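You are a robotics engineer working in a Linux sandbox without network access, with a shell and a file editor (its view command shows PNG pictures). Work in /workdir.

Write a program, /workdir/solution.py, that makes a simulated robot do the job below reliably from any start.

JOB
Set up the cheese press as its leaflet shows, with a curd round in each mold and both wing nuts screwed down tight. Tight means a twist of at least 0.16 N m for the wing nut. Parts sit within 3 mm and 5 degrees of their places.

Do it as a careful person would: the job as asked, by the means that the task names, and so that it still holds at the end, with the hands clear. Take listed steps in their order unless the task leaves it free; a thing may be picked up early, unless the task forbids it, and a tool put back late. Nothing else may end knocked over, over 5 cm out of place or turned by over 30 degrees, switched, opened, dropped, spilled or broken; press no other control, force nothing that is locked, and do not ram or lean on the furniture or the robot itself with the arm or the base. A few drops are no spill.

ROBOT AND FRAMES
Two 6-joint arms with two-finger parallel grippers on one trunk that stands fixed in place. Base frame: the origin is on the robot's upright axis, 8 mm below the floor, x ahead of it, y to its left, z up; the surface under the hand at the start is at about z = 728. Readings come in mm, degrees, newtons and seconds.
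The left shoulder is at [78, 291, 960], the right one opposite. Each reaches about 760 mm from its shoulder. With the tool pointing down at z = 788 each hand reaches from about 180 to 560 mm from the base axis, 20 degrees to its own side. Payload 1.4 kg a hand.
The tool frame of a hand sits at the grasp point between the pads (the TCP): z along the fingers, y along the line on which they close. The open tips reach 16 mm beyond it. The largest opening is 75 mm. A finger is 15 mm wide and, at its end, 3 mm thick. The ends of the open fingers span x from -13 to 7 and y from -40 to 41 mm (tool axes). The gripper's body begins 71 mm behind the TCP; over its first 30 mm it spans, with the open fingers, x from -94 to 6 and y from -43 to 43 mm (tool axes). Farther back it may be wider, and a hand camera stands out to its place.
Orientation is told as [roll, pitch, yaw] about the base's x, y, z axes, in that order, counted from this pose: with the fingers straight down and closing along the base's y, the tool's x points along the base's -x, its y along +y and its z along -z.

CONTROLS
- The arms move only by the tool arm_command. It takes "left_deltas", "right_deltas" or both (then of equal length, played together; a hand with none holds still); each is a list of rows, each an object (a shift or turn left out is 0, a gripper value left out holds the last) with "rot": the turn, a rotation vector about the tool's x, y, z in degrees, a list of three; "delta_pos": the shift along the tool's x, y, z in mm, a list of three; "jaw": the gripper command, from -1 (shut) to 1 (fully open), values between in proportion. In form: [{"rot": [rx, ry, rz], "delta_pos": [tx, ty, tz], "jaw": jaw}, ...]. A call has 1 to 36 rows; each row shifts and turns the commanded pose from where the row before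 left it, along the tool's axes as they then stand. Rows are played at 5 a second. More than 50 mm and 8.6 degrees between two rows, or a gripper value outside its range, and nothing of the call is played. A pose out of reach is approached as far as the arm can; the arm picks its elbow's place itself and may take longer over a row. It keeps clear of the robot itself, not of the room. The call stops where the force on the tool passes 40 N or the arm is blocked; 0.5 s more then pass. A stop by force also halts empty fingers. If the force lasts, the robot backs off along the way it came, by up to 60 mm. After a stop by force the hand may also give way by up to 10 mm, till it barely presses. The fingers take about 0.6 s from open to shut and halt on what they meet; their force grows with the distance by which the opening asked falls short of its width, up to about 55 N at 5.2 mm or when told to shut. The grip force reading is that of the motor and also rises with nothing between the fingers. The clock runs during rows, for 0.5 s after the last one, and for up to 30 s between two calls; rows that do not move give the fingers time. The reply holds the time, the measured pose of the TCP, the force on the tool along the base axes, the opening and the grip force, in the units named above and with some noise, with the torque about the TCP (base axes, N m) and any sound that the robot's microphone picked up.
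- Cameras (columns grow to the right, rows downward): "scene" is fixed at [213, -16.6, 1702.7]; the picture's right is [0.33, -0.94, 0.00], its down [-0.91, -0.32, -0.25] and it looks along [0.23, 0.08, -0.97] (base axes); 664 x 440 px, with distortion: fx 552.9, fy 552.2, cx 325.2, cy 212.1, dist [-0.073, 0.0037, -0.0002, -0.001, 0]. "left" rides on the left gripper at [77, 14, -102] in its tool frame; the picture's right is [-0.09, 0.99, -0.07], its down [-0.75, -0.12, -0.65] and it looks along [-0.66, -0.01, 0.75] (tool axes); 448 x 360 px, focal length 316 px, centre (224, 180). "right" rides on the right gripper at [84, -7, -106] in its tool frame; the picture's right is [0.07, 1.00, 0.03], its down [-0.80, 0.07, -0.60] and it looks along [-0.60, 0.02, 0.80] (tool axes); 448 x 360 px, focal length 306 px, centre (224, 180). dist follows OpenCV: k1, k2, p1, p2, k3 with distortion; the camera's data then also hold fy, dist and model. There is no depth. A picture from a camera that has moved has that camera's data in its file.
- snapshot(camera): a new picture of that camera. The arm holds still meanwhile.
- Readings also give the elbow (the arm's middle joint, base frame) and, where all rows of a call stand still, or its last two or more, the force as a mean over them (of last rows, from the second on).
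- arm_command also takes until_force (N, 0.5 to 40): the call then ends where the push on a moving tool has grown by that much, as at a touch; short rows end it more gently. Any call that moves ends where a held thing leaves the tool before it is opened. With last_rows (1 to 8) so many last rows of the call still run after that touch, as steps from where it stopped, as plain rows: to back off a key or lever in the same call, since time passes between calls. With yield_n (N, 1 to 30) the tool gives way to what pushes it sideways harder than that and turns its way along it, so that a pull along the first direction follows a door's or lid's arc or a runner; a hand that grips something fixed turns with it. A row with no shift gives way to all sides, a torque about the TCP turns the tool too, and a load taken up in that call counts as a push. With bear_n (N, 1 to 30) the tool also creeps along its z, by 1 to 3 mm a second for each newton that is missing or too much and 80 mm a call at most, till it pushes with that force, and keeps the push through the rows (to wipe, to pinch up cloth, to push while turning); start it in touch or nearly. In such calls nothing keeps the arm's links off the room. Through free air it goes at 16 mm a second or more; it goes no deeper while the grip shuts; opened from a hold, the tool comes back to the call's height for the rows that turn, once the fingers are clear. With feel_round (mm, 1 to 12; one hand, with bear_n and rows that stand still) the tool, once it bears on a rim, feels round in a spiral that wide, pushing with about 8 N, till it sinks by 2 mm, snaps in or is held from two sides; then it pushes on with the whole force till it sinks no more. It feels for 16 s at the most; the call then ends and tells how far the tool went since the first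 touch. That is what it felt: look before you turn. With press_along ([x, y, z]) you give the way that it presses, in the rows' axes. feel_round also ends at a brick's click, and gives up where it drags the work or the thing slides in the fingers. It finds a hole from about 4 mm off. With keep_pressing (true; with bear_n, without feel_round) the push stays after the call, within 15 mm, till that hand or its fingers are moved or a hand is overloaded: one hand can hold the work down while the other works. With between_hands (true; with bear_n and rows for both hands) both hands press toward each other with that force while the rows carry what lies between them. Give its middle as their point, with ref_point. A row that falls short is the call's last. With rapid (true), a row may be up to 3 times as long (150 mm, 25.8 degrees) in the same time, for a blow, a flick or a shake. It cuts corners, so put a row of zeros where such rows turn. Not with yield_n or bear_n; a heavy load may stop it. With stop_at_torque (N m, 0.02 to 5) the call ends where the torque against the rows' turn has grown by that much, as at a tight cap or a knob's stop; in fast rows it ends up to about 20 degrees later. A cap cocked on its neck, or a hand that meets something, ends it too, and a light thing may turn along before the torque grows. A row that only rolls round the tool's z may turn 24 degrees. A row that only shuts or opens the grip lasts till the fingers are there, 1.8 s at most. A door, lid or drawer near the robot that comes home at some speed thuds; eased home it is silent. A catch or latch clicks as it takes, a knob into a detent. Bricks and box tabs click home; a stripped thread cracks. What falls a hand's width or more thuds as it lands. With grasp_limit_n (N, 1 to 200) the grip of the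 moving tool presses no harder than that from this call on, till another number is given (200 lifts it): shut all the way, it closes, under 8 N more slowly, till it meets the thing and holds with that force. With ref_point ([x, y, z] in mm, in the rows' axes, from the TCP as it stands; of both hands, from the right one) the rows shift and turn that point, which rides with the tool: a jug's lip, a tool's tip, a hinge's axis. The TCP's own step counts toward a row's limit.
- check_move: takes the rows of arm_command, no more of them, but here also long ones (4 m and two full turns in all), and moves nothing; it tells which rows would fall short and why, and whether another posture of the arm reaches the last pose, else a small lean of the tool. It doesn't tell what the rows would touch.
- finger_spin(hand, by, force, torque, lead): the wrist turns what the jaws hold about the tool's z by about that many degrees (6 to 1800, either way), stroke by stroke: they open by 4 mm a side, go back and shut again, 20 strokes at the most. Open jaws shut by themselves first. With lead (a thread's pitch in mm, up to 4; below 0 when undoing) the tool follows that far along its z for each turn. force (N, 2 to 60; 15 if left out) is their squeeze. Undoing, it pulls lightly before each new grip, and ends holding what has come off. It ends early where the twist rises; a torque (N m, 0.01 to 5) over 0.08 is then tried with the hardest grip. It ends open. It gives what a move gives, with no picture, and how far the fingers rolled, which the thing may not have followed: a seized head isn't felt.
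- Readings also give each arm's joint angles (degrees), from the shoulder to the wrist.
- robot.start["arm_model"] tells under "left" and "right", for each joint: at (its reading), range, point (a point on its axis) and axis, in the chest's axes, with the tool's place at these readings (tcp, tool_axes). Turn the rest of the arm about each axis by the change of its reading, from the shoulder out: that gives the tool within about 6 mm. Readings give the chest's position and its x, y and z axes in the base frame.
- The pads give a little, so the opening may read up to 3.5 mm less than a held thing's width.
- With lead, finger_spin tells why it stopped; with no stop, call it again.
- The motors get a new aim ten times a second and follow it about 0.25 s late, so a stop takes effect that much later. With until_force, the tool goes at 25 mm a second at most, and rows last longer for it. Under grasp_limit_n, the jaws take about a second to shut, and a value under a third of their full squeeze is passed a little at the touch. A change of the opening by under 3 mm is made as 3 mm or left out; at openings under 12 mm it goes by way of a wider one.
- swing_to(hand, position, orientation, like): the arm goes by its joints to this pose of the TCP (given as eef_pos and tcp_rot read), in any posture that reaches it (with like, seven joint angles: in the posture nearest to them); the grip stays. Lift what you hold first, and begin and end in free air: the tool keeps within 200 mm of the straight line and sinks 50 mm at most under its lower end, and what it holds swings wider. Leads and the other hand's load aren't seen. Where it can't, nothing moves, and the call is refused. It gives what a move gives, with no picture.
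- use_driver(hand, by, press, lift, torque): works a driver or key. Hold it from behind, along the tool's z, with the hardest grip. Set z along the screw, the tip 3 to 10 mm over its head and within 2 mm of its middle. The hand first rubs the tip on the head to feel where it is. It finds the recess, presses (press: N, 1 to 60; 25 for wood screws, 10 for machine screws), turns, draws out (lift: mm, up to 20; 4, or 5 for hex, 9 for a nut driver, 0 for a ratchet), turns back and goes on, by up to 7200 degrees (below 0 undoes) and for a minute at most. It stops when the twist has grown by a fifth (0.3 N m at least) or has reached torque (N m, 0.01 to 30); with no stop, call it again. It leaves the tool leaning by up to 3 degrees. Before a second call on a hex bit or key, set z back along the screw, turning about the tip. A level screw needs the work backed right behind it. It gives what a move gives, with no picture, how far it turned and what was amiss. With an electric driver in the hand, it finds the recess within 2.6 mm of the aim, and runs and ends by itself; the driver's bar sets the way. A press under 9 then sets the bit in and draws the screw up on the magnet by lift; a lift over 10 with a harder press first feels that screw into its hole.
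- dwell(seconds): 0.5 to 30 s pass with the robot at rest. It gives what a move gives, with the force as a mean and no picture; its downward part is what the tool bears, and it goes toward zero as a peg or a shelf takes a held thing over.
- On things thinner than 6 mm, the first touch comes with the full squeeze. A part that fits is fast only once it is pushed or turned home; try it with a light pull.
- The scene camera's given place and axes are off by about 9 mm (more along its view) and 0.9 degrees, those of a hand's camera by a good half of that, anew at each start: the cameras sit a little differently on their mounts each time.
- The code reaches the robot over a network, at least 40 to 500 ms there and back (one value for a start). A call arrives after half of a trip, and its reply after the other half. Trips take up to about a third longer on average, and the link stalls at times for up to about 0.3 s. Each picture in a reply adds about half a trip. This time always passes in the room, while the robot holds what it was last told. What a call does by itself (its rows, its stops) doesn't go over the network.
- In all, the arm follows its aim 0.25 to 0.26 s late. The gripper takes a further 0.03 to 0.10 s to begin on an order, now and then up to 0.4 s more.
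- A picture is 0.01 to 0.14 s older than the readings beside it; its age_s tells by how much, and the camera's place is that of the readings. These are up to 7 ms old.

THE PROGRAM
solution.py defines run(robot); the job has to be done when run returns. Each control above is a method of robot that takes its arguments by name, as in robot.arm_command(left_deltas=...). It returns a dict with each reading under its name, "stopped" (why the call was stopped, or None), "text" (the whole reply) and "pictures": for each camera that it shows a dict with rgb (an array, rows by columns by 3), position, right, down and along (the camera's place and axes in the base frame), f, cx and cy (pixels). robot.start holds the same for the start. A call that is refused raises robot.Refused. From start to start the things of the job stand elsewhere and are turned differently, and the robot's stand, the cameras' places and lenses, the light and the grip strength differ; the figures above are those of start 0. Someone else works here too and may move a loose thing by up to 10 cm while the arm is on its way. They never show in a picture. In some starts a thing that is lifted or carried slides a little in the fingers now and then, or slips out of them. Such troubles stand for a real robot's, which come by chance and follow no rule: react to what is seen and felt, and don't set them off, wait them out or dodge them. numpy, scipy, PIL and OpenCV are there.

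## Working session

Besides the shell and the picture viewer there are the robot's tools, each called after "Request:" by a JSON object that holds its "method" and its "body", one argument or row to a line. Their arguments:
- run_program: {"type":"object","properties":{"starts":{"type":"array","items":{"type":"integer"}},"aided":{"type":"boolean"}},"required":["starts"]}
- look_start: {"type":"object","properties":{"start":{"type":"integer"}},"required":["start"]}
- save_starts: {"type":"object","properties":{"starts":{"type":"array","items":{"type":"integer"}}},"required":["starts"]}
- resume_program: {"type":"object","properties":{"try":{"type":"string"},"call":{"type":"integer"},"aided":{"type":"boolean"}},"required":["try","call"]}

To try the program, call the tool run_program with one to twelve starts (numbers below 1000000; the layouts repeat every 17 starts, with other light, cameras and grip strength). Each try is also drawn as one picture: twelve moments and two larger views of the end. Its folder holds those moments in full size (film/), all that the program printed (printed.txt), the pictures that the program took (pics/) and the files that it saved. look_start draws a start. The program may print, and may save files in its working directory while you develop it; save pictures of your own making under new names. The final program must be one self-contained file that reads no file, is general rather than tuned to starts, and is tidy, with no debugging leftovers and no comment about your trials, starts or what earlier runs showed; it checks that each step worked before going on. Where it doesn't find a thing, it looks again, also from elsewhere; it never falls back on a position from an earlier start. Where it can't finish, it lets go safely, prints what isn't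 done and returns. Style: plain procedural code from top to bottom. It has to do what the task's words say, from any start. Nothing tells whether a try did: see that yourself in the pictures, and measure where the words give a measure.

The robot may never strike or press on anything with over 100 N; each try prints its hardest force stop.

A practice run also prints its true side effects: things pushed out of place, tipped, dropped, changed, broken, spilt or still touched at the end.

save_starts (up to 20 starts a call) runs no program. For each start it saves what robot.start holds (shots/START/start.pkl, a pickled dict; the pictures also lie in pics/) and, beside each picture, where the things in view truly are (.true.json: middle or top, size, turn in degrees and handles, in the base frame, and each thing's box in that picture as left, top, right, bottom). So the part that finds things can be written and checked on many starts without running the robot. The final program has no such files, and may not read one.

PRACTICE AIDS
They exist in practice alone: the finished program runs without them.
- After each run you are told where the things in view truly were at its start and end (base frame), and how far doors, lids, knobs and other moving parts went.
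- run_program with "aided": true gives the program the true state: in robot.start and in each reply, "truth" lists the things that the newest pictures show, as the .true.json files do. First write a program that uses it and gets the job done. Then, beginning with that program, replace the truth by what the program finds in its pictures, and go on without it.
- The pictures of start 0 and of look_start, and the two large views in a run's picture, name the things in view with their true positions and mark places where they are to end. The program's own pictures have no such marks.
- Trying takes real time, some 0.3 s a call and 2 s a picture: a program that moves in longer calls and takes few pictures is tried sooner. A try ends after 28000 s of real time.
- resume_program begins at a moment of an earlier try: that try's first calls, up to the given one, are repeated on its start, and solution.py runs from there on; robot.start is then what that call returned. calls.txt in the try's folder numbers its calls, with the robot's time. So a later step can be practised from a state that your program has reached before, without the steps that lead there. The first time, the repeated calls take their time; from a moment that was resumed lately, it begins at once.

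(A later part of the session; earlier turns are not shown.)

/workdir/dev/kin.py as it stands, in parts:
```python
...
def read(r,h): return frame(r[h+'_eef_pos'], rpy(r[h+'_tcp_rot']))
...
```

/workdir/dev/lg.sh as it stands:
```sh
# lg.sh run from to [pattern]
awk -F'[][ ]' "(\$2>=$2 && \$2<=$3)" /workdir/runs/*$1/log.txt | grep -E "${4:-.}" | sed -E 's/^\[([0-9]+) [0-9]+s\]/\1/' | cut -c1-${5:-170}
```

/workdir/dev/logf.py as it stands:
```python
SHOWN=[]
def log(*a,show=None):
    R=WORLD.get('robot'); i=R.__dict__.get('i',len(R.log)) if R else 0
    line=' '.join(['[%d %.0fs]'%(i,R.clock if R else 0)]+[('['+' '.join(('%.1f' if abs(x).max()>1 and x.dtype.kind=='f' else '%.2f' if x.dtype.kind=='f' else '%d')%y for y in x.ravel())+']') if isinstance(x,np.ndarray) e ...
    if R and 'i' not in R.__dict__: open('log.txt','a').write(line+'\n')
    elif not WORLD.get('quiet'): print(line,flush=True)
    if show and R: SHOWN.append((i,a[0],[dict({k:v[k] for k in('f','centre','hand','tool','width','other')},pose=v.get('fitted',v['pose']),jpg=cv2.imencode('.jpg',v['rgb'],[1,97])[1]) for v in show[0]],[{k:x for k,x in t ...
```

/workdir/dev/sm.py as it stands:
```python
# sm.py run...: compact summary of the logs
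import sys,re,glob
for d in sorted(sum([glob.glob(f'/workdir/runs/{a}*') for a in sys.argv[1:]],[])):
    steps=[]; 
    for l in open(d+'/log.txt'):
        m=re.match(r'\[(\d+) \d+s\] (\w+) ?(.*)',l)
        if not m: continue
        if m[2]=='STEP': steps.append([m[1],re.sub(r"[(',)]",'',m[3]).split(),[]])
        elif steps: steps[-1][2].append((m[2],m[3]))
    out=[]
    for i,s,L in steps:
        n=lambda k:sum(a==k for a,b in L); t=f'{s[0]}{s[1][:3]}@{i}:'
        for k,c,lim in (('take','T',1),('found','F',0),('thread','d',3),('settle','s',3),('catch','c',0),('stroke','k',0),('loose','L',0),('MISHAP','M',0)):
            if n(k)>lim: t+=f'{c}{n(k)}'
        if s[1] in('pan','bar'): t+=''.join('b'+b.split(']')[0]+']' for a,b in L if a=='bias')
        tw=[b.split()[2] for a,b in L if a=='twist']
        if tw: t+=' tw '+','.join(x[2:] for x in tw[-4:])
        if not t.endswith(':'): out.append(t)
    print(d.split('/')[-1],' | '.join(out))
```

```bash
cd /workdir/dev; python sm.py 036; bash lg.sh 036_start169 700 775 '' 150 | head -70; bash lg.sh 036_start169 1100 1510 'stroke|STEP|SET' 150
```

```text
036_start163 1bas@54:T4 | 2pan@144:d6b[0.47 0.62 -0.04] | 4cur@229:s4 | 7fol@334:s5 | 8fol@380:s4 | 9bar@425:d6b[-0.09 -0.46 -0.14] | 11spr@510:d4L1M1 | 15nut@721:T2s4c1 | 16nut@799:k13 tw 27,29,32,37 | 17nut@975:T2c1 | 18nut@1051:k14 tw 22,30,33,35
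036_start164 1bas@54:T3F1M1 | 3pan@213:d6b[-1.0 1.3 -0.1] | 4cur@270:s4 | 5cur@305:s4 | 6mol@342:s5 | 9fol@465:s4 | 10bar@509:d7b[-0.17 -0.35 -0.23] | 12spr@601:d4 | 15nut@699:T2s4c3 | 16nut@779:k14 tw 09,26,32,33 | 17nut@973:T2c1 | 18nut@1038:k14 tw 24,28,36,39
036_start167 1bas@54:T3 | 2pan@124:b[-0.40 0.14 0.28] | 4cur@188:s5 | 6mol@266:L1M1 | 10bar@468:d9b[-0.07 -0.38 -0.02] | 15nut@667:T2c1 | 16nut@726:k12 tw 24,32,30,37 | 17nut@880:T2s11c6 | 18nut@1026:k11 tw 10,28,34,33
036_start169 1bas@54:T5M2 | 2bas@216:T2 | 3pan@275:d7b[-0.19 -0.39 -0.18] | 6mol@400:T2F1s7 | 9fol@540:s5 | 10bar@586:d4b[0.09 -0.01 0.07] | 11spr@628:d15s9 | 12spr@768:d6s12L1 | 13spr@864:s5 | 14was@917:d4 | 15was@956:T2 | 16nut@1009:c1 | 17nut@1039:k15 tw 23,28,32,33 | 18nut@1248:T2c1 | 19nut@1312:k14 tw 12,28,30,32
702 sight base [0.46 0.08 0.01] [0.53 0.49] spring [-0.8 0.6 1.6] [0.06 -0.27 0.04] [0.42 0.58] [27 6] 0.914
702 thread [-3.4 -3.0 8.9]
704 lower [-1.3 -0.7 9.6] [-0.58 -0.94 -0.04] lead [-1.2 1.1 0.8] [6.5 -4.5 11.5]
707 sight base [-0.42 0.21 0.01] [0.53 0.47] spring [2.5 -3.3 -0.2] [-6.9 -6.0 0.3] [0.51 0.53] [33 9] 0.899
707 thread [-6.7 -4.8 7.2]
709 lower [-4.4 -4.3 8.9] [-6.0 -5.9 -0.2] lead [-0.1 2.1 0.8] [-2.6 2.6 2.4]
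712 sight base [0.64 -0.59 0.18] [0.57 0.47] spring [-0.23 0.16 0.19] [0.49 0.25 0.09] [0.51 0.63] [33 7] 0.893
712 thread [-2.8 -3.8 5.3]
714 lower [-0.9 -1.5 0.7] [-4.6 -4.7 0.1] lead [0.2 2.6 0.8] [-4.8 4.4 -1.3]
716 sight base [-0.54 0.62 -0.01] [0.60 0.55] spring [-0.10 0.39 0.43] [0.55 0.13 0.15] [0.56 0.54] [31 9] 0.890
716 thread [1.3 -0.6 -7.2]
717 lower [0.1 -1.5 -3.1] [-2.7 -2.8 0.3] lead [0.1 3.5 0.8] [-6.0 5.9 -0.7]
718 lower [1.1 -0.1 1.2] [-0.47 -0.79 0.09] lead [-0.5 3.6 0.8] [-3.9 5.0 0.3]
720 sight base [-0.25 -0.48 -0.37] [0.57 0.51] spring [0.31 -0.47 -0.59] [0.2 1.1 -0.2] [0.48 0.61] [26 11] 0.892
720 settle [1.1 -1.0 0.1]
722 lower [1.1 -1.6 1.5] [-0.5 -1.1 0.0] lead [-1.2 4.6 0.8] [5.6 -2.7 1.1]
724 sight base [-0.45 -0.34 0.57] [0.64 0.46] spring [-0.00 -0.11 0.09] [-0.36 0.47 -0.19] [0.46 0.59] [25 10] 0.892
724 settle [1.2 -1.8 0.1]
726 lower [1.4 -1.6 -0.6] [-0.44 -0.97 -0.11] lead [-2.0 5.5 0.8] [1.9 1.0 1.8]
728 sight base [-0.70 -0.16 -0.04] [0.51 0.33] spring [-0.57 -0.53 -0.34] [-1.1 0.4 -0.4] [0.52 0.54] [23 9] 0.894
728 settle [0.9 -1.8 -1.9]
730 lower [1.8 -2.2 -1.6] [-0.4 -1.2 -0.1] lead [-3.1 6.0 0.9] [4.0 -1.2 3.0]
732 sight base [-0.51 0.24 0.62] [0.43 0.33] spring [-0.7 -2.0 -0.2] [-5.0 2.1 -0.2] [0.32 0.41] [12 2] 0.935
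732 settle [-0.7 -2.1 -3.2]
736 lower [0.8 -3.9 1.1] [-3.3 -0.7 -0.0] lead [-3.6 6.0 0.8] [0.2 -0.3 -1.1]
738 sight base [1.4 0.5 -0.5] [0.50 0.46] spring [-0.25 -0.14 0.31] [0.17 0.18 -0.03] [0.54 0.55] [19 11] 0.932
738 settle [0.4 -1.8 0.9]
742 lower [0.4 -1.4 3.6] [-2.9 -0.4 0.3] lead [-3.8 6.0 0.8] [-2.7 4.2 -1.0]
744 sight base [-0.22 0.41 -0.13] [0.49 0.48] spring [0.6 1.2 1.8] [2.5 -1.5 0.7] [0.56 0.27] [20 10] 0.928
744 settle [1.5 -2.0 4.4]
748 lower [1.3 -1.0 1.2] [0.1 -1.3 0.0] lead [-4.6 5.9 0.8] [-1.2 3.3 -0.1]
750 sight base [-0.83 -0.43 0.09] [0.53 0.45] spring [-0.16 -0.17 -0.43] [-0.04 0.11 -0.04] [0.60 0.68] [19 10] 0.928
750 settle [1.4 -1.9 -0.2]
754 lower [1.0 -1.6 0.7] [0.06 -0.98 -0.48] lead [-5.2 5.9 0.8] [3.4 1.6 1.9]
756 sight base [-0.58 -0.51 -0.00] [0.53 0.47] spring [-0.03 -0.10 0.01] [-0.22 -0.26 -0.02] [0.55 0.65] [19 10] 0.928
756 settle [1.2 -2.0 -0.2]
760 lower [1.0 1.1 -0.8] [0.20 -0.77 -0.73] lead [-5.8 5.3 0.8] [4.0 0.5 2.6]
762 sight base [-1.4 -0.5 -0.3] [0.47 0.21] spring [-0.07 -0.06 -0.27] [0.10 0.01 0.02] [0.53 0.51] [20 8] 0.929
762 settle [1.3 -0.6 -1.7]
768 SET spring 84.40 [-1.7 -1.7 0.7] 2.05 0.41 [0.50 0.27] [37 7]
768 ck11=768
768 STEP 12 ('spring', -84.4)
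768 direct -9.4
768 take spring [598.1 199.0 741.8] tilt 1 left 9 -9.4 [0.35 -0.05 -0.94] 
771 still spring [0.8 -3.4 -0.7] [0.47 0.47 0.60 0.48 0.39 0.37 0.62] 53 0.983
773 still spring [0.9 2.5 -0.1] [0.48 0.59 0.49 0.41 0.38 0.61 0.66] 53 0.977
1107 stroke 210 211 [83.3 -1.1 165.8] 0.65 0.29 [324.7 -8.9 819.5] 92.75
1119 stroke 210 209 [83.6 -0.6 165.2] 0.66 0.28 [326.2 -8.5 819.2] 93.32
1131 stroke 210 210 [83.5 -1.3 164.3] 0.68 0.29 [325.5 -8.2 819.6] 93.40
1142 stroke 210 210 [83.3 -1.2 164.0] 0.65 0.33 [326.1 -7.6 819.4] 93.97
1157 stroke 210 210 [84.9 -0.2 162.8] 0.66 0.28 [328.3 -8.2 818.4] 94.32
1176 stroke 210 211 [85.0 -0.3 162.2] 0.65 0.35 [328.5 -8.0 818.2] 94.49
1195 stroke 210 212 [84.3 -0.3 161.5] 0.64 0.28 [328.5 -7.8 818.5] 94.27
1214 stroke 210 212 [84.5 -0.3 161.0] 0.64 0.38 [328.5 -7.6 818.3] 94.35
1233 stroke 210 212 [84.6 -0.4 160.4] 0.66 0.33 [328.6 -7.7 818.4] 94.34
1248 STEP 18 ('nut', -84.4)
1312 SET nut -84.40 [1.3 -1.0 2.3] 0.39 0.54 [0.65 0.45] [90 82]
1312 STEP 19 ('nut', -84.4)
1315 stroke 300 315 [-84.3 -2.1 169.8] 0.61 0.73 [331.5 -8.3 816.5] 94.08
1327 stroke 300 299 [-84.1 -1.7 167.6] 0.54 0.64 [333.6 -9.3 815.9] 92.83
1338 stroke 300 304 [-84.1 -1.0 167.8] 0.50 0.73 [338.7 -11.7 814.1] 89.57
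1350 stroke 300 300 [-84.3 -1.4 167.6] 0.53 0.67 [339.0 -11.7 813.8] 89.27
1361 stroke 300 301 [-84.4 -1.0 167.0] 0.50 0.66 [342.4 -13.2 814.3] 87.09
1372 stroke 300 306 [-84.1 -1.3 166.5] 0.50 0.56 [348.8 -17.4 813.6] 82.57
1384 stroke 300 302 [-83.5 -2.0 166.6] 0.56 0.62 [352.8 -20.7 813.8] 79.38
1395 stroke 300 304 [-83.6 -1.6 165.7] 0.55 0.52 [356.2 -23.0 814.5] 77.13
1407 stroke 300 301 [-84.4 -1.7 163.9] 0.57 0.52 [358.7 -25.0 814.9] 74.71
1418 stroke 300 303 [-84.2 -1.3 163.9] 0.54 0.49 [362.6 -29.3 814.9] 71.64
1430 stroke 300 303 [-83.7 -2.1 163.5] 0.54 0.53 [366.0 -32.7 814.7] 68.43
1445 stroke 300 306 [-83.8 -1.8 163.2] 0.54 0.51 [370.2 -37.7 814.4] 64.67
1465 stroke 300 302 [-84.1 -2.3 161.7] 0.49 0.66 [373.0 -42.0 814.5] 60.58
1484 stroke 300 306 [-84.0 -1.6 161.1] 0.52 0.39 [376.2 -47.4 814.0] 57.27
```

View /workdir/runs/036_start169/film.png

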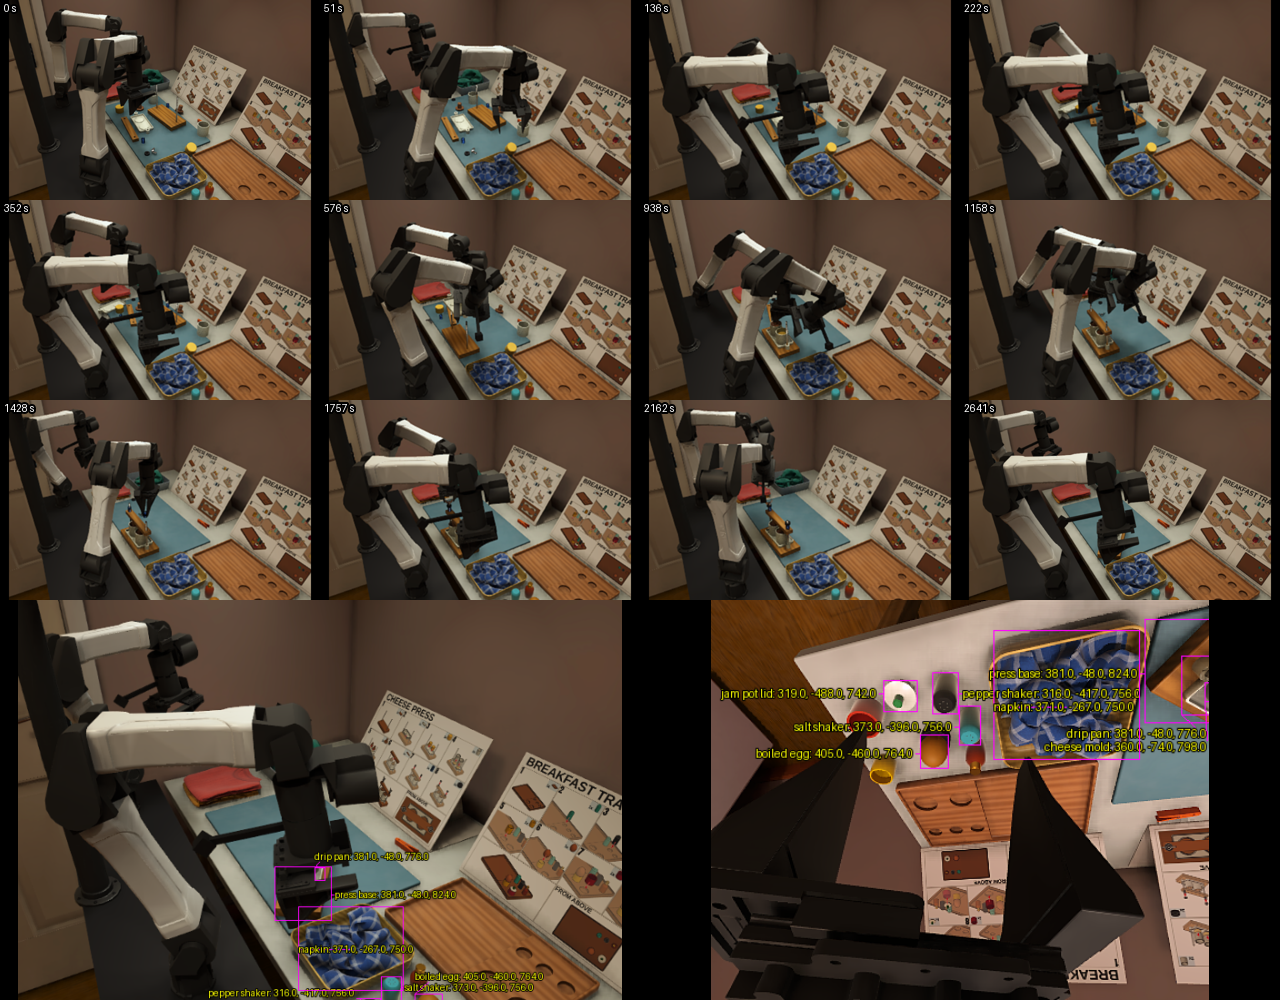

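```bash
cd /workdir/dev; bash lg.sh 036_start169 1248 1270 '' 150 | head -20; bash lg.sh 036_start169 1338 1396 'twist|stroke' 150; cat t41.py | head -20; python t41.py 036_start169 1372 1385 right
```

```text
1248 ck17=1248
1248 STEP 18 ('nut', -84.4)
1248 direct -inf
1248 take nut [262.7 232.1 726.0] tilt 92 left 1705 -19.0 [0.16 -0.04 -0.99] AWKWARD
1250 still nut [0.32 0.01 0.48] [0.59 0.42 0.57 0.49 0.58 0.33 0.49] 83 1.004
1252 still nut [-0.70 0.09 0.22] [0.43 0.57 0.49 0.59 0.34 0.49 0.54] 66 1.006
1255 at [1.4 0.5 -5.0]
1256 closed nut 11.90 12.35
1259 grip nut [3.3 -1.4 0.4] [4.1 -0.2 -6.2] [0.42] [36]
1261 grip nut [1.2 -0.1 0.9] [-0.8 2.4 -4.5] [0.58] [36]
1263 still nut [-0.22 -0.39 -0.71] [0.67 0.57] 75 1.016
1265 still nut [-0.80 0.05 0.05] [0.67 0.60 0.58] 71 1.016
1266 at [0.4 -1.4 -0.2]
1267 closed nut 38.70 39.52
1338 stroke 300 304 [-84.1 -1.0 167.8] 0.50 0.73 [338.7 -11.7 814.1] 89.57
1341 twist 259 169.06 0.08 [-2.9 -1.3 0.0] [1.4 2.2 1.1] 38.40
1342 twist 214 168.90 0.06 [-1.8 -1.6 -0.7] [1.5 4.4 0.8] 38.40
1343 twist 169 168.74 0.03 [4.5 2.4 3.3] [0.0 5.5 0.6] 38.40
1344 twist 124 168.58 0.03 [4.7 1.8 2.0] [-0.5 3.5 0.6] 38.40
1345 twist 120 168.57 0.09 [5.8 -0.3 2.0] [-0.2 2.9 0.8] 38.40
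1350 stroke 300 300 [-84.3 -1.4 167.6] 0.53 0.67 [339.0 -11.7 813.8] 89.27
1353 twist 255 168.41 0.10 [-2.0 -3.2 0.1] [2.0 0.2 -0.3] 38.30
1354 twist 210 168.25 0.08 [2.1 1.9 2.2] [1.9 2.4 -0.5] 38.30
1355 twist 165 168.09 0.09 [5.8 2.9 2.9] [1.5 4.1 -1.1] 38.30
1356 twist 120 167.93 0.09 [4.9 1.0 1.6] [-0.0 2.6 -0.8] 38.30
1361 stroke 300 301 [-84.4 -1.0 167.0] 0.50 0.66 [342.4 -13.2 814.3] 87.09
1364 twist 256 167.77 0.07 [-2.6 -2.2 0.3] [1.4 1.9 -1.4] 38.40
1365 twist 211 167.61 0.05 [3.7 1.5 1.5] [1.9 4.0 -1.7] 38.40
1366 twist 166 167.46 0.11 [7.0 2.1 2.3] [2.4 6.0 -1.8] 38.40
1367 twist 121 167.30 0.05 [4.7 0.6 1.7] [2.5 4.8 -1.0] 38.30
1372 stroke 300 306 [-84.1 -1.3 166.5] 0.50 0.56 [348.8 -17.4 813.6] 82.57
1375 twist 261 167.14 0.07 [-1.8 -1.5 0.0] [1.4 2.5 -0.9] 38.40
1376 twist 216 166.98 0.09 [-1.5 -0.1 1.6] [2.2 4.4 -1.1] 38.40
1377 twist 171 166.82 0.09 [4.1 2.3 1.9] [0.7 5.9 -1.0] 38.40
1378 twist 126 166.66 0.09 [5.2 0.9 0.9] [1.0 4.8 -0.5] 38.40
1379 twist 120 166.64 0.07 [4.4 -1.8 1.6] [1.3 4.7 -0.3] 38.40
1384 stroke 300 302 [-83.5 -2.0 166.6] 0.56 0.62 [352.8 -20.7 813.8] 79.38
1387 twist 257 166.48 0.06 [-2.9 -2.5 0.2] [2.3 2.8 0.7] 38.30
1388 twist 212 166.32 0.06 [3.5 4.0 3.7] [1.5 4.9 0.6] 38.40
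1389 twist 167 166.16 0.08 [5.6 2.0 2.0] [-0.3 5.3 0.3] 38.40
1390 twist 122 166.01 0.05 [4.5 0.7 1.4] [0.9 2.1 1.0] 38.40
1395 stroke 300 304 [-83.6 -1.6 165.7] 0.55 0.52 [356.2 -23.0 814.5] 77.13
from lib import *
R=Replay(sys.argv[1]); a,b=int(sys.argv[2]),int(sys.argv[3]); h=sys.argv[4]
for i,(n,k,o) in enumerate(R.log,1):
    if a<=i<=b and n!='snapshot':
        print(i,len(k.get(h+'_deltas',[])),np.array(o[h+'_eef_pos']),read_angles(o,h).round(1),o[h+'_contact_force'],o['stopped'], 'REACH'*('out of reach' in o['text']))
1373 3 [ 337.5 -100.6  925.3] [ 42.7  18.2   5.9 -24.3   0.1  73.6] [2.2, 3.3, 1.2] None 
1374 3 [340.5 -99.1 925.3] [ 42.7  18.1   5.9 -25.1  -0.   73.9] [2.4, 3.3, 0.9] None 
1375 11 [341.2 -97.3 925.3] [ 39.6  23.4  -1.6 -23.8   0.1  32.1] [-1.8, -1.5, 0.0] None 
1376 11 [345.2 -97.9 925.1] [ 34.7  25.7  -4.8 -22.8  -0.9  -8.4] [-1.5, -0.1, 1.6] None 
1377 11 [347.4 -99.9 925. ] [ 30.4  22.3  -0.1 -24.1  -2.2 -49.5] [4.1, 2.3, 1.9] None 
1378 11 [ 344.8 -103.6  925.1] [ 28.2  15.9   8.7 -25.1  -1.9 -92.2] [5.2, 0.9, 0.9] None 
1379 4 [ 343.3 -102.8  925.2] [ 28.4  14.7  10.2 -25.3  -1.7 -98.7] [4.4, -1.8, 1.6] None 
1380 2 [ 344.7 -105.1  924.6] [ 28.1  14.7  10.3 -25.5  -1.9 -98.6] [2.9, 2.0, 3.8] None 
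1381 3 [ 343.6 -105.8  922.4] [ 28.1  14.7  10.9 -25.8  -1.9 -98.7] [2.0, 0.2, 1.5] None 
1382 13 [341.  -97.2 928.6] [ 33.9  25.9  -5.7 -20.9   0.2 -14.8] [-3.8, -3.0, -0.6] None 
1383 15 [338.4 -98.9 927.6] [ 42.5  19.1   4.1 -23.8   0.3  67.7] [3.5, 3.6, 1.3] None 
1385 3 [ 337.5 -102.3  926.1] [ 42.2  18.5   5.2 -24.5   0.2  66.7] [3.3, 3.9, -0.1] None 
```

```bash
cd /workdir/dev; bash lg.sh 036_start169 54 275 'take|MISHAP|spot|moved|found|closed' 150; bash lg.sh 036_start164 54 213 'take|MISHAP|spot|moved|found|closed|down|grip' 150
```

```text
54 spot [327.0 -3.0 731.5] ['pan', 'bar', 'spring', 'washer', 'nut']
54 take pan [398.3 119.1 742.3] tilt 1 left 59 -11.0 [0.02 -0.00 -1.00] 
63 closed pan 2.00 2.96
66 spots pan left -4 [324.0 348.0] tipped 0
77 moved pan [-0.90 -0.01 -0.33] [-0.62 0.12 0.10] [0.67 0.00] [350 0]
77 take bar [324.3 101.4 739.7] tilt 3 left 31 -6.8 [0.06 -0.00 -1.00] 
85 closed bar 29.80 30.23
88 spots bar left -2 [384.0 216.0] tipped 0
100 moved bar [-1.2 -1.8 -0.3] [-0.20 0.06 0.05] [0.89 0.00] [72 0]
100 take spring [342.3 -19.6 743.3] tilt 2 left 11 -7.2 [0.03 -0.02 -1.00] 
108 closed spring 16.40 16.80
111 spots spring left -2 [324.0 216.0] tipped 0
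122 moved spring [-0.32 0.33 -0.07] [-0.02 -0.01 -0.00] [0.54 0.00] [54 0]
122 take washer [323.4 -99.9 733.7] tilt 3 left 10 -10.1 [0.04 -0.03 -1.00] 
130 closed washer 22.70 23.71
133 spots washer left -4 [480.0 312.0] tipped 0
146 moved washer [2.1 3.5 -0.5] [0.04 -0.07 0.01] [0.81 0.00] [91 0]
146 take nut [353.6 -102.7 739.4] tilt 89 left 51 -5.4 [-0.01 -0.10 -0.99] 
154 closed nut 11.40 12.35
157 MISHAP the hands find no place to meet
161 MISHAP cannot convert float NaN to integer
216 spot [327.0 -12.0 731.5] ['nut']
216 take nut [342.1 -92.9 738.2] tilt 90 right 73 -7.5 [0.09 0.32 -0.94] 
222 closed nut 11.90 12.35
235 closed nut 38.70 39.52
241 spots nut left -4 [432.0 192.0] tipped 0
252 moved nut [0.98 -0.55 0.19] [-0.08 0.01 -0.11] [0.57 0.00] [92 0]
252 take base [532.2 100.8 815.5] tilt 0 left 363 -4.3 [0.35 0.05 -0.94] 
258 closed base 6.70 6.52
275 moved base [0.41 0.08 -0.38] [-0.01 -0.22 -0.19] [0.75 0.59] [89 216]
275 take pan [321.3 348.6 741.1] tilt 2 left 30 -13.8 [0.17 0.09 -0.98] 
54 spot [390.0 -21.0 727.6] ['pan', 'bar']
54 take pan [473.2 3.5 739.2] tilt 1 left 31 -13.0 [0.02 -0.00 -1.00] 
63 closed pan 2.30 3.08
66 grip pan [-0.3 0.4 -1.5] [0.99 -0.35 -0.54] [0.66] [256]
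66 spots pan left -7 [540.0 72.0] tipped 0
68 grip pan [0.19 0.54 -0.28] [-0.21 0.03 -0.13] [0.59] [256]
73 down [1.3 3.1 1.0] [8.5 -2.5 -0.9]
79 moved pan [5.9 -0.8 0.2] [-0.74 -0.23 -0.51] [0.69 0.00] [324 0]
79 take bar [375.7 8.1 736.7] tilt 2 left 49 -8.5 [0.03 -0.00 -1.00] 
85 closed bar 31.30 31.46
88 grip bar [-0.76 0.09 0.11] [0.39 0.08 -0.03] [0.90] [50]
88 spots bar left -3 [432.0 240.0] tipped 0
90 grip bar [-0.44 -0.21 0.68] [0.43 -0.48 -0.05] [0.90] [50]
94 down [1.0 0.5 -0.2] [-1.1 1.4 1.3]
100 moved bar [0.38 0.52 -0.02] [-0.01 0.02 0.27] [0.90 0.00] [60 0]
100 take base [636.4 -25.5 815.5] tilt 1 left 258 -5.6 [0.32 -0.69 -0.65] 
107 closed base 5.80 6.79
110 grip base [-5.4 -2.9 5.8] [3.2 -0.6 1.4] [0.66] [18]
115 grip base [-1.0 -0.3 2.3] [-1.4 -1.7 -1.6] [0.55 0.27] [18 198]
118 down [4.2 2.2 6.5] [2.1 -6.6 1.2]
119 down [7.4 3.5 6.2] [2.5 -5.5 1.8]
120 down [7.4 3.0 5.7] [1.2 -2.7 0.6]
121 down [13.7 4.5 5.0] [2.1 -4.0 3.5]
127 moved base [1.4 2.4 0.4] [0.26 -0.69 0.47] [0.55 0.31] [25 239]
135 found (array([363.62, -26.45, 816.5 ]), '0 0.61') (array([ 290.83, -102.47,  803.44]), '0 0.24')
135 MISHAP the base does not stand on its spot
189 spot [390.0 -21.0 727.6] []
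189 take base [361.2 -27.0 817.0] tilt 0 right 263 -3.5 [0.00 -0.00 -1.00] 
197 closed base 7.00 6.79
200 grip base [-0.3 -1.9 0.8] [0.71 -0.13 -0.35] [0.75] [159]
204 grip base [-0.26 -0.69 -0.21] [0.21 -0.07 0.08] [0.74 0.54] [160 212]
207 down [-2.0 -2.4 2.2] [0.1 0.6 -3.0]
213 moved base [-2.0 -2.9 0.8] [-0.20 0.22 0.06] [0.65 0.62] [206 238]
213 take pan [540.4 77.2 739.3] tilt 1 left 57 -14.5 [0.31 0.16 -0.94] 
```

```bash
cd /workdir/dev; cat > t60.py <<'E'
import glob,re,sys,numpy as np
np.set_printoptions(precision=1,suppress=True,linewidth=200)
N=r'-?\d+\.?\d*'
for d in sorted(glob.glob('/workdir/runs/'+sys.argv[1]+'*')):
    try: L=open(d+'/log.txt').read().split('\n')
    except: continue
    nuts=[]
    for l in L:
        if '] STEP' in l: nuts.append([])
        v=[float(x) for x in re.findall(N,l.split('] ',1)[-1])]
        if '] stroke' in l and nuts: nuts[-1].append([v,[]])
        if '] twist' in l and nuts and nuts[-1]: nuts[-1][-1][1].append(v)
    for S in nuts:
        if len(S)<6: continue
        def m(ss):
            A=np.array([[min(t,key=lambda v:abs(s[0]-v[0]-a))[6:8] for a in(90,135,180)] for s,t in ss if t]); return ' '.join('%4.1f,%4.1f'%tuple(x) for x in A.mean(0))
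        s0,s1=S[0][0],S[-1][0]
        print(d[-12:].replace('_start',':'),'LR'[s0[2]<0],'early',m(S[:2]),'| late',m(S[4:9]),'| turn %5.1f dz %4.1f'%(s1[-1]-s0[-1],s1[-2]-s0[-2]) if len(s0)>9 else '')
E
python t60.py '03[2-6]'
```

```text
032:136 L early  1.1, 1.2  0.8, 1.7  0.0, 1.3 | late  2.1, 3.9  1.8, 5.2  1.8, 1.5 
032:136 R early  0.4, 0.6 -0.1, 0.9 -0.1, 0.9 | late  1.0, 2.2  0.2, 3.0  0.1, 3.1 
032:138 L early  1.2,-0.9  1.3,-0.3  1.6, 0.1 | late  1.1, 0.2  1.4, 1.2  1.6, 2.0 
032:138 R early  0.6, 0.1  0.5, 1.2  0.3, 1.9 | late  0.5,-0.4  1.0, 1.2  0.5, 3.1 
032:141 L early -0.1,-0.1 -0.2,-0.5 -0.1,-0.3 | late  0.1, 0.8 -0.2, 0.4 -0.0,-0.2 
032:141 R early -0.9, 0.1 -0.9, 0.2 -0.9,-0.1 | late -0.3, 0.7 -0.4, 0.8 -0.4, 0.2 
032:144 L early -0.5, 1.6 -1.0, 1.6 -0.6, 0.4 | late -0.8,-1.1 -0.9,-1.0 -0.5,-2.0 
032:144 R early  0.3,-0.3  0.2,-0.1  0.1,-0.6 | late  0.4, 0.4  0.9, 0.9  1.1, 1.1 
033:147 L early -0.8,-0.6 -0.5,-1.3  0.1,-1.3 | late -1.3,-0.2 -0.8,-1.5  0.2,-0.9 | turn  -0.7 dz  0.1
033:147 R early -0.1,-0.2 -0.3,-0.5 -0.3,-0.3 | late -0.0,-0.1  0.6, 0.1  0.0,-0.1 | turn -10.7 dz  1.3
033:150 L early  0.6,-0.2  0.4, 0.1  0.6, 0.5 | late  0.3, 0.5  0.2, 0.8  0.3, 0.4 | turn  -1.5 dz  0.1
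033:150 R early  1.4,-0.9  1.9, 0.2  1.9, 1.1 | late  0.3,-0.6  0.6,-0.1  1.7, 1.7 | turn  -3.0 dz  0.3
033:152 L early -0.2,-1.0  0.1,-1.4  0.2,-1.1 | late  0.7, 1.3  0.5, 2.0  0.4, 1.3 | turn  17.0 dz -0.5
033:152 R early  0.3, 1.6 -0.4, 1.7 -0.6, 0.9 | late  0.3, 0.8  0.1, 0.7  0.2, 0.1 | turn  -2.2 dz  0.3
034:148 L early  0.3,-0.1  0.4, 0.2  0.4,-0.2 | late -0.3,-0.4 -0.0,-0.0  0.2,-0.3 | turn  -1.0 dz -0.4
034:148 R early -0.7, 0.1 -1.4, 0.2 -1.4,-0.7 | late  0.1, 0.8 -0.0, 0.9  0.2, 0.5 | turn  -0.6 dz  0.9
034:149 L early -2.5,-1.5 -2.8,-3.5 -1.2,-4.2 | late -0.9,-2.0  0.4,-3.0 -0.3,-3.8 | turn   8.0 dz  1.4
034:149 R early  0.5, 0.3  0.3, 0.7  0.2, 0.5 | late  0.3,-0.1  0.2, 0.4 -0.0, 0.3 | turn   0.3 dz  0.0
034:151 L early  1.1, 0.6  0.9, 1.1  0.7, 0.7 | late  0.8, 1.7  0.9, 1.9  1.0, 1.8 | turn   1.0 dz  0.3
034:151 R early  0.4, 0.7  0.1, 0.8 -0.1, 0.4 | late  0.6, 0.9  0.1, 1.2 -0.0, 0.7 | turn  -0.6 dz  0.3
035:139 L early  0.4,-0.3  0.3, 1.7  0.6, 1.4 | late  0.7, 1.2  0.6, 1.9  0.6, 1.7 | turn   5.5 dz -0.3
035:139 R early  0.7, 0.0  0.6, 0.0  0.7,-0.3 | late  0.3, 0.2  0.2, 0.3  0.3,-0.1 | turn  -0.2 dz -0.1
035:140 L early -0.2, 0.4 -0.4, 0.1 -0.7,-0.3 | late  0.6, 1.7  0.1, 2.4 -0.4, 2.3 | turn   0.1 dz -0.3
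035:140 R early -1.0,-0.7 -0.0,-1.4  1.3,-0.6 | late -0.3, 0.3 -0.1,-0.3  0.9,-0.2 | turn  -4.8 dz  0.1
035:145 L early -0.4,-1.0 -0.3,-1.2 -0.1,-1.4 | late -0.4,-0.9 -0.2,-0.9  0.1,-0.9 | turn  -0.5 dz  0.3
035:145 R early  0.4, 0.7 -0.0, 1.0 -0.0, 0.3 | late  0.2, 1.2  0.0, 1.4  0.2, 0.7 | turn  -0.4 dz  0.6
035:160 L early  0.1,-0.4 -0.3,-0.1 -0.4,-0.1 | late -1.8,-1.6 -1.5,-2.8  0.0,-3.0 | turn   2.5 dz  0.1
035:160 R early  0.0, 1.4 -0.3, 1.6 -0.5, 0.8 | late  0.7, 1.5  0.4, 1.6  0.4, 0.6 | turn  -1.9 dz -0.4
036:163 L early  1.1,-0.2  0.5, 0.2  0.5, 0.1 | late  0.7, 0.3  0.5, 1.2  0.2, 0.7 | turn  -1.5 dz -0.4
036:163 R early  0.2,-0.2  0.4,-0.2  0.4,-0.2 | late  0.3, 0.5  0.4, 0.7  0.4, 0.5 | turn  -0.7 dz  0.0
036:164 L early  0.8,-0.9  0.9,-0.9  0.8,-0.6 | late -1.0,-0.9 -1.1,-1.7 -0.2,-1.0 | turn  -2.7 dz  1.6
036:164 R early -0.7, 0.4 -1.4, 0.2 -1.4,-0.8 | late  0.1, 0.4 -0.2, 0.2 -0.3,-0.3 | turn  -0.3 dz  0.5
036:167 L early  0.8, 0.1  0.8, 0.8  1.1, 0.6 | late  0.1, 0.7  0.4, 0.9  0.8, 1.8 | turn  -0.2 dz  0.5
036:167 R early -0.2,-0.4 -0.3, 0.0 -0.6,-0.1 | late -0.0, 0.6 -0.1, 0.4 -0.0, 0.2 | turn  -0.1 dz  0.7
036:169 L early -0.2, 0.1  0.2, 0.6 -0.8, 0.5 | late -0.8, 0.2 -0.8,-0.4 -0.3,-0.4 | turn   4.9 dz  2.3
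036:169 R early  1.5, 2.8  0.2, 3.7 -0.6, 3.3 | late  1.9, 4.2  0.6, 5.1  1.3, 3.7 | turn -36.8 dz -2.5
```

```bash
cd /workdir/dev; grep -n 'class Replay' -A22 lib.py | cut -c1-200; grep -n '^def ck' -A6 lib.py | cut -c1-200
```

```text
31:class Replay:
32-    class Refused(Exception): pass
33-    def __init__(s,d,stop=None):
34-        d=sorted(glob.glob(f'/workdir/runs/*{d}'))[-1]; s.dir=d
35-        s.start,s.log=pickle.load(open(d+'/rec.pkl','rb')); s.i=0; s.stop=stop or len(s.log); s.clock=0; s.truth=s.start.get('truth')
36-        s.pics=[f for f in sorted(glob.glob(d+'/pics/*.png'),key=lambda f:int(os.path.basename(f).split('_')[0])) if not os.path.basename(f).startswith('000')]; s.k=0
37-    def __getattr__(s,name):
38-        def call(**k):
39-            if s.i>=s.stop: raise End()
40-            kindof=lambda n,a: 2 if n=='snapshot' else 1 if 'grasp_limit_n' in a else 0
41-            if s.__dict__.get('loose'):
42-                while kindof(*s.log[s.i][:2])<kindof(name,k): s.lastmove=s.log[s.i][2]; note(s.lastmove); s.i+=1
43-                if kindof(*s.log[s.i][:2])>kindof(name,k): return s.lastmove
44-            n,a,o=s.log[s.i]
45-            if n!='snapshot': s.lastmove=o
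46-            if n!=name or a.get('camera')!=k.get('camera'): print('DIVERGED at',s.i,n,name); raise End()
47-            s.i+=1
48-            if isinstance(o,str): raise s.Refused(o)
49-            o=dict(o); o['pictures']={c:dict(p) for c,p in o['pictures'].items()}
50-            for c,p in o['pictures'].items(): p['rgb']=cv2.imread(s.pics[s.k])[...,::-1].copy(); s.k+=1
51-            s.clock=o.get('clock',s.clock); s.last=o; s.truth=o.get('truth') or s.truth
52-            return o
53-        return call
70:def ck(run,name): restore(None,sorted(glob.glob(f'/workdir/runs/*{run}'))[-1]+f'/ck{name}.pkl'); return WORLD['things']
71-def shown(run):
72-    S=pickle.load(open(sorted(glob.glob(f'/workdir/runs/*{run}'))[-1]+'/shown.pkl','rb')); return S
73-def revive(v):
74-    v['rgb']=cv2.imdecode(v['jpg'],1); v['free']=gripper_free(v); v['edges']=edge_field(v['rgb'],v['free']); v['colour']=np.log(cv2.GaussianBlur(v['rgb'].astype(np.float32),(0,0),1.0)+10); return v
75-def topview(title='',k=.45):
76-    im=np.zeros(PLAN.shape[:2]+(3,),np.uint8)+90; im[off_board(PLAN)<0]=(60,110,130); im[WORLD['clutter']>0]=(60,40,40); im[PLAN[...,0]<170]//=2
```

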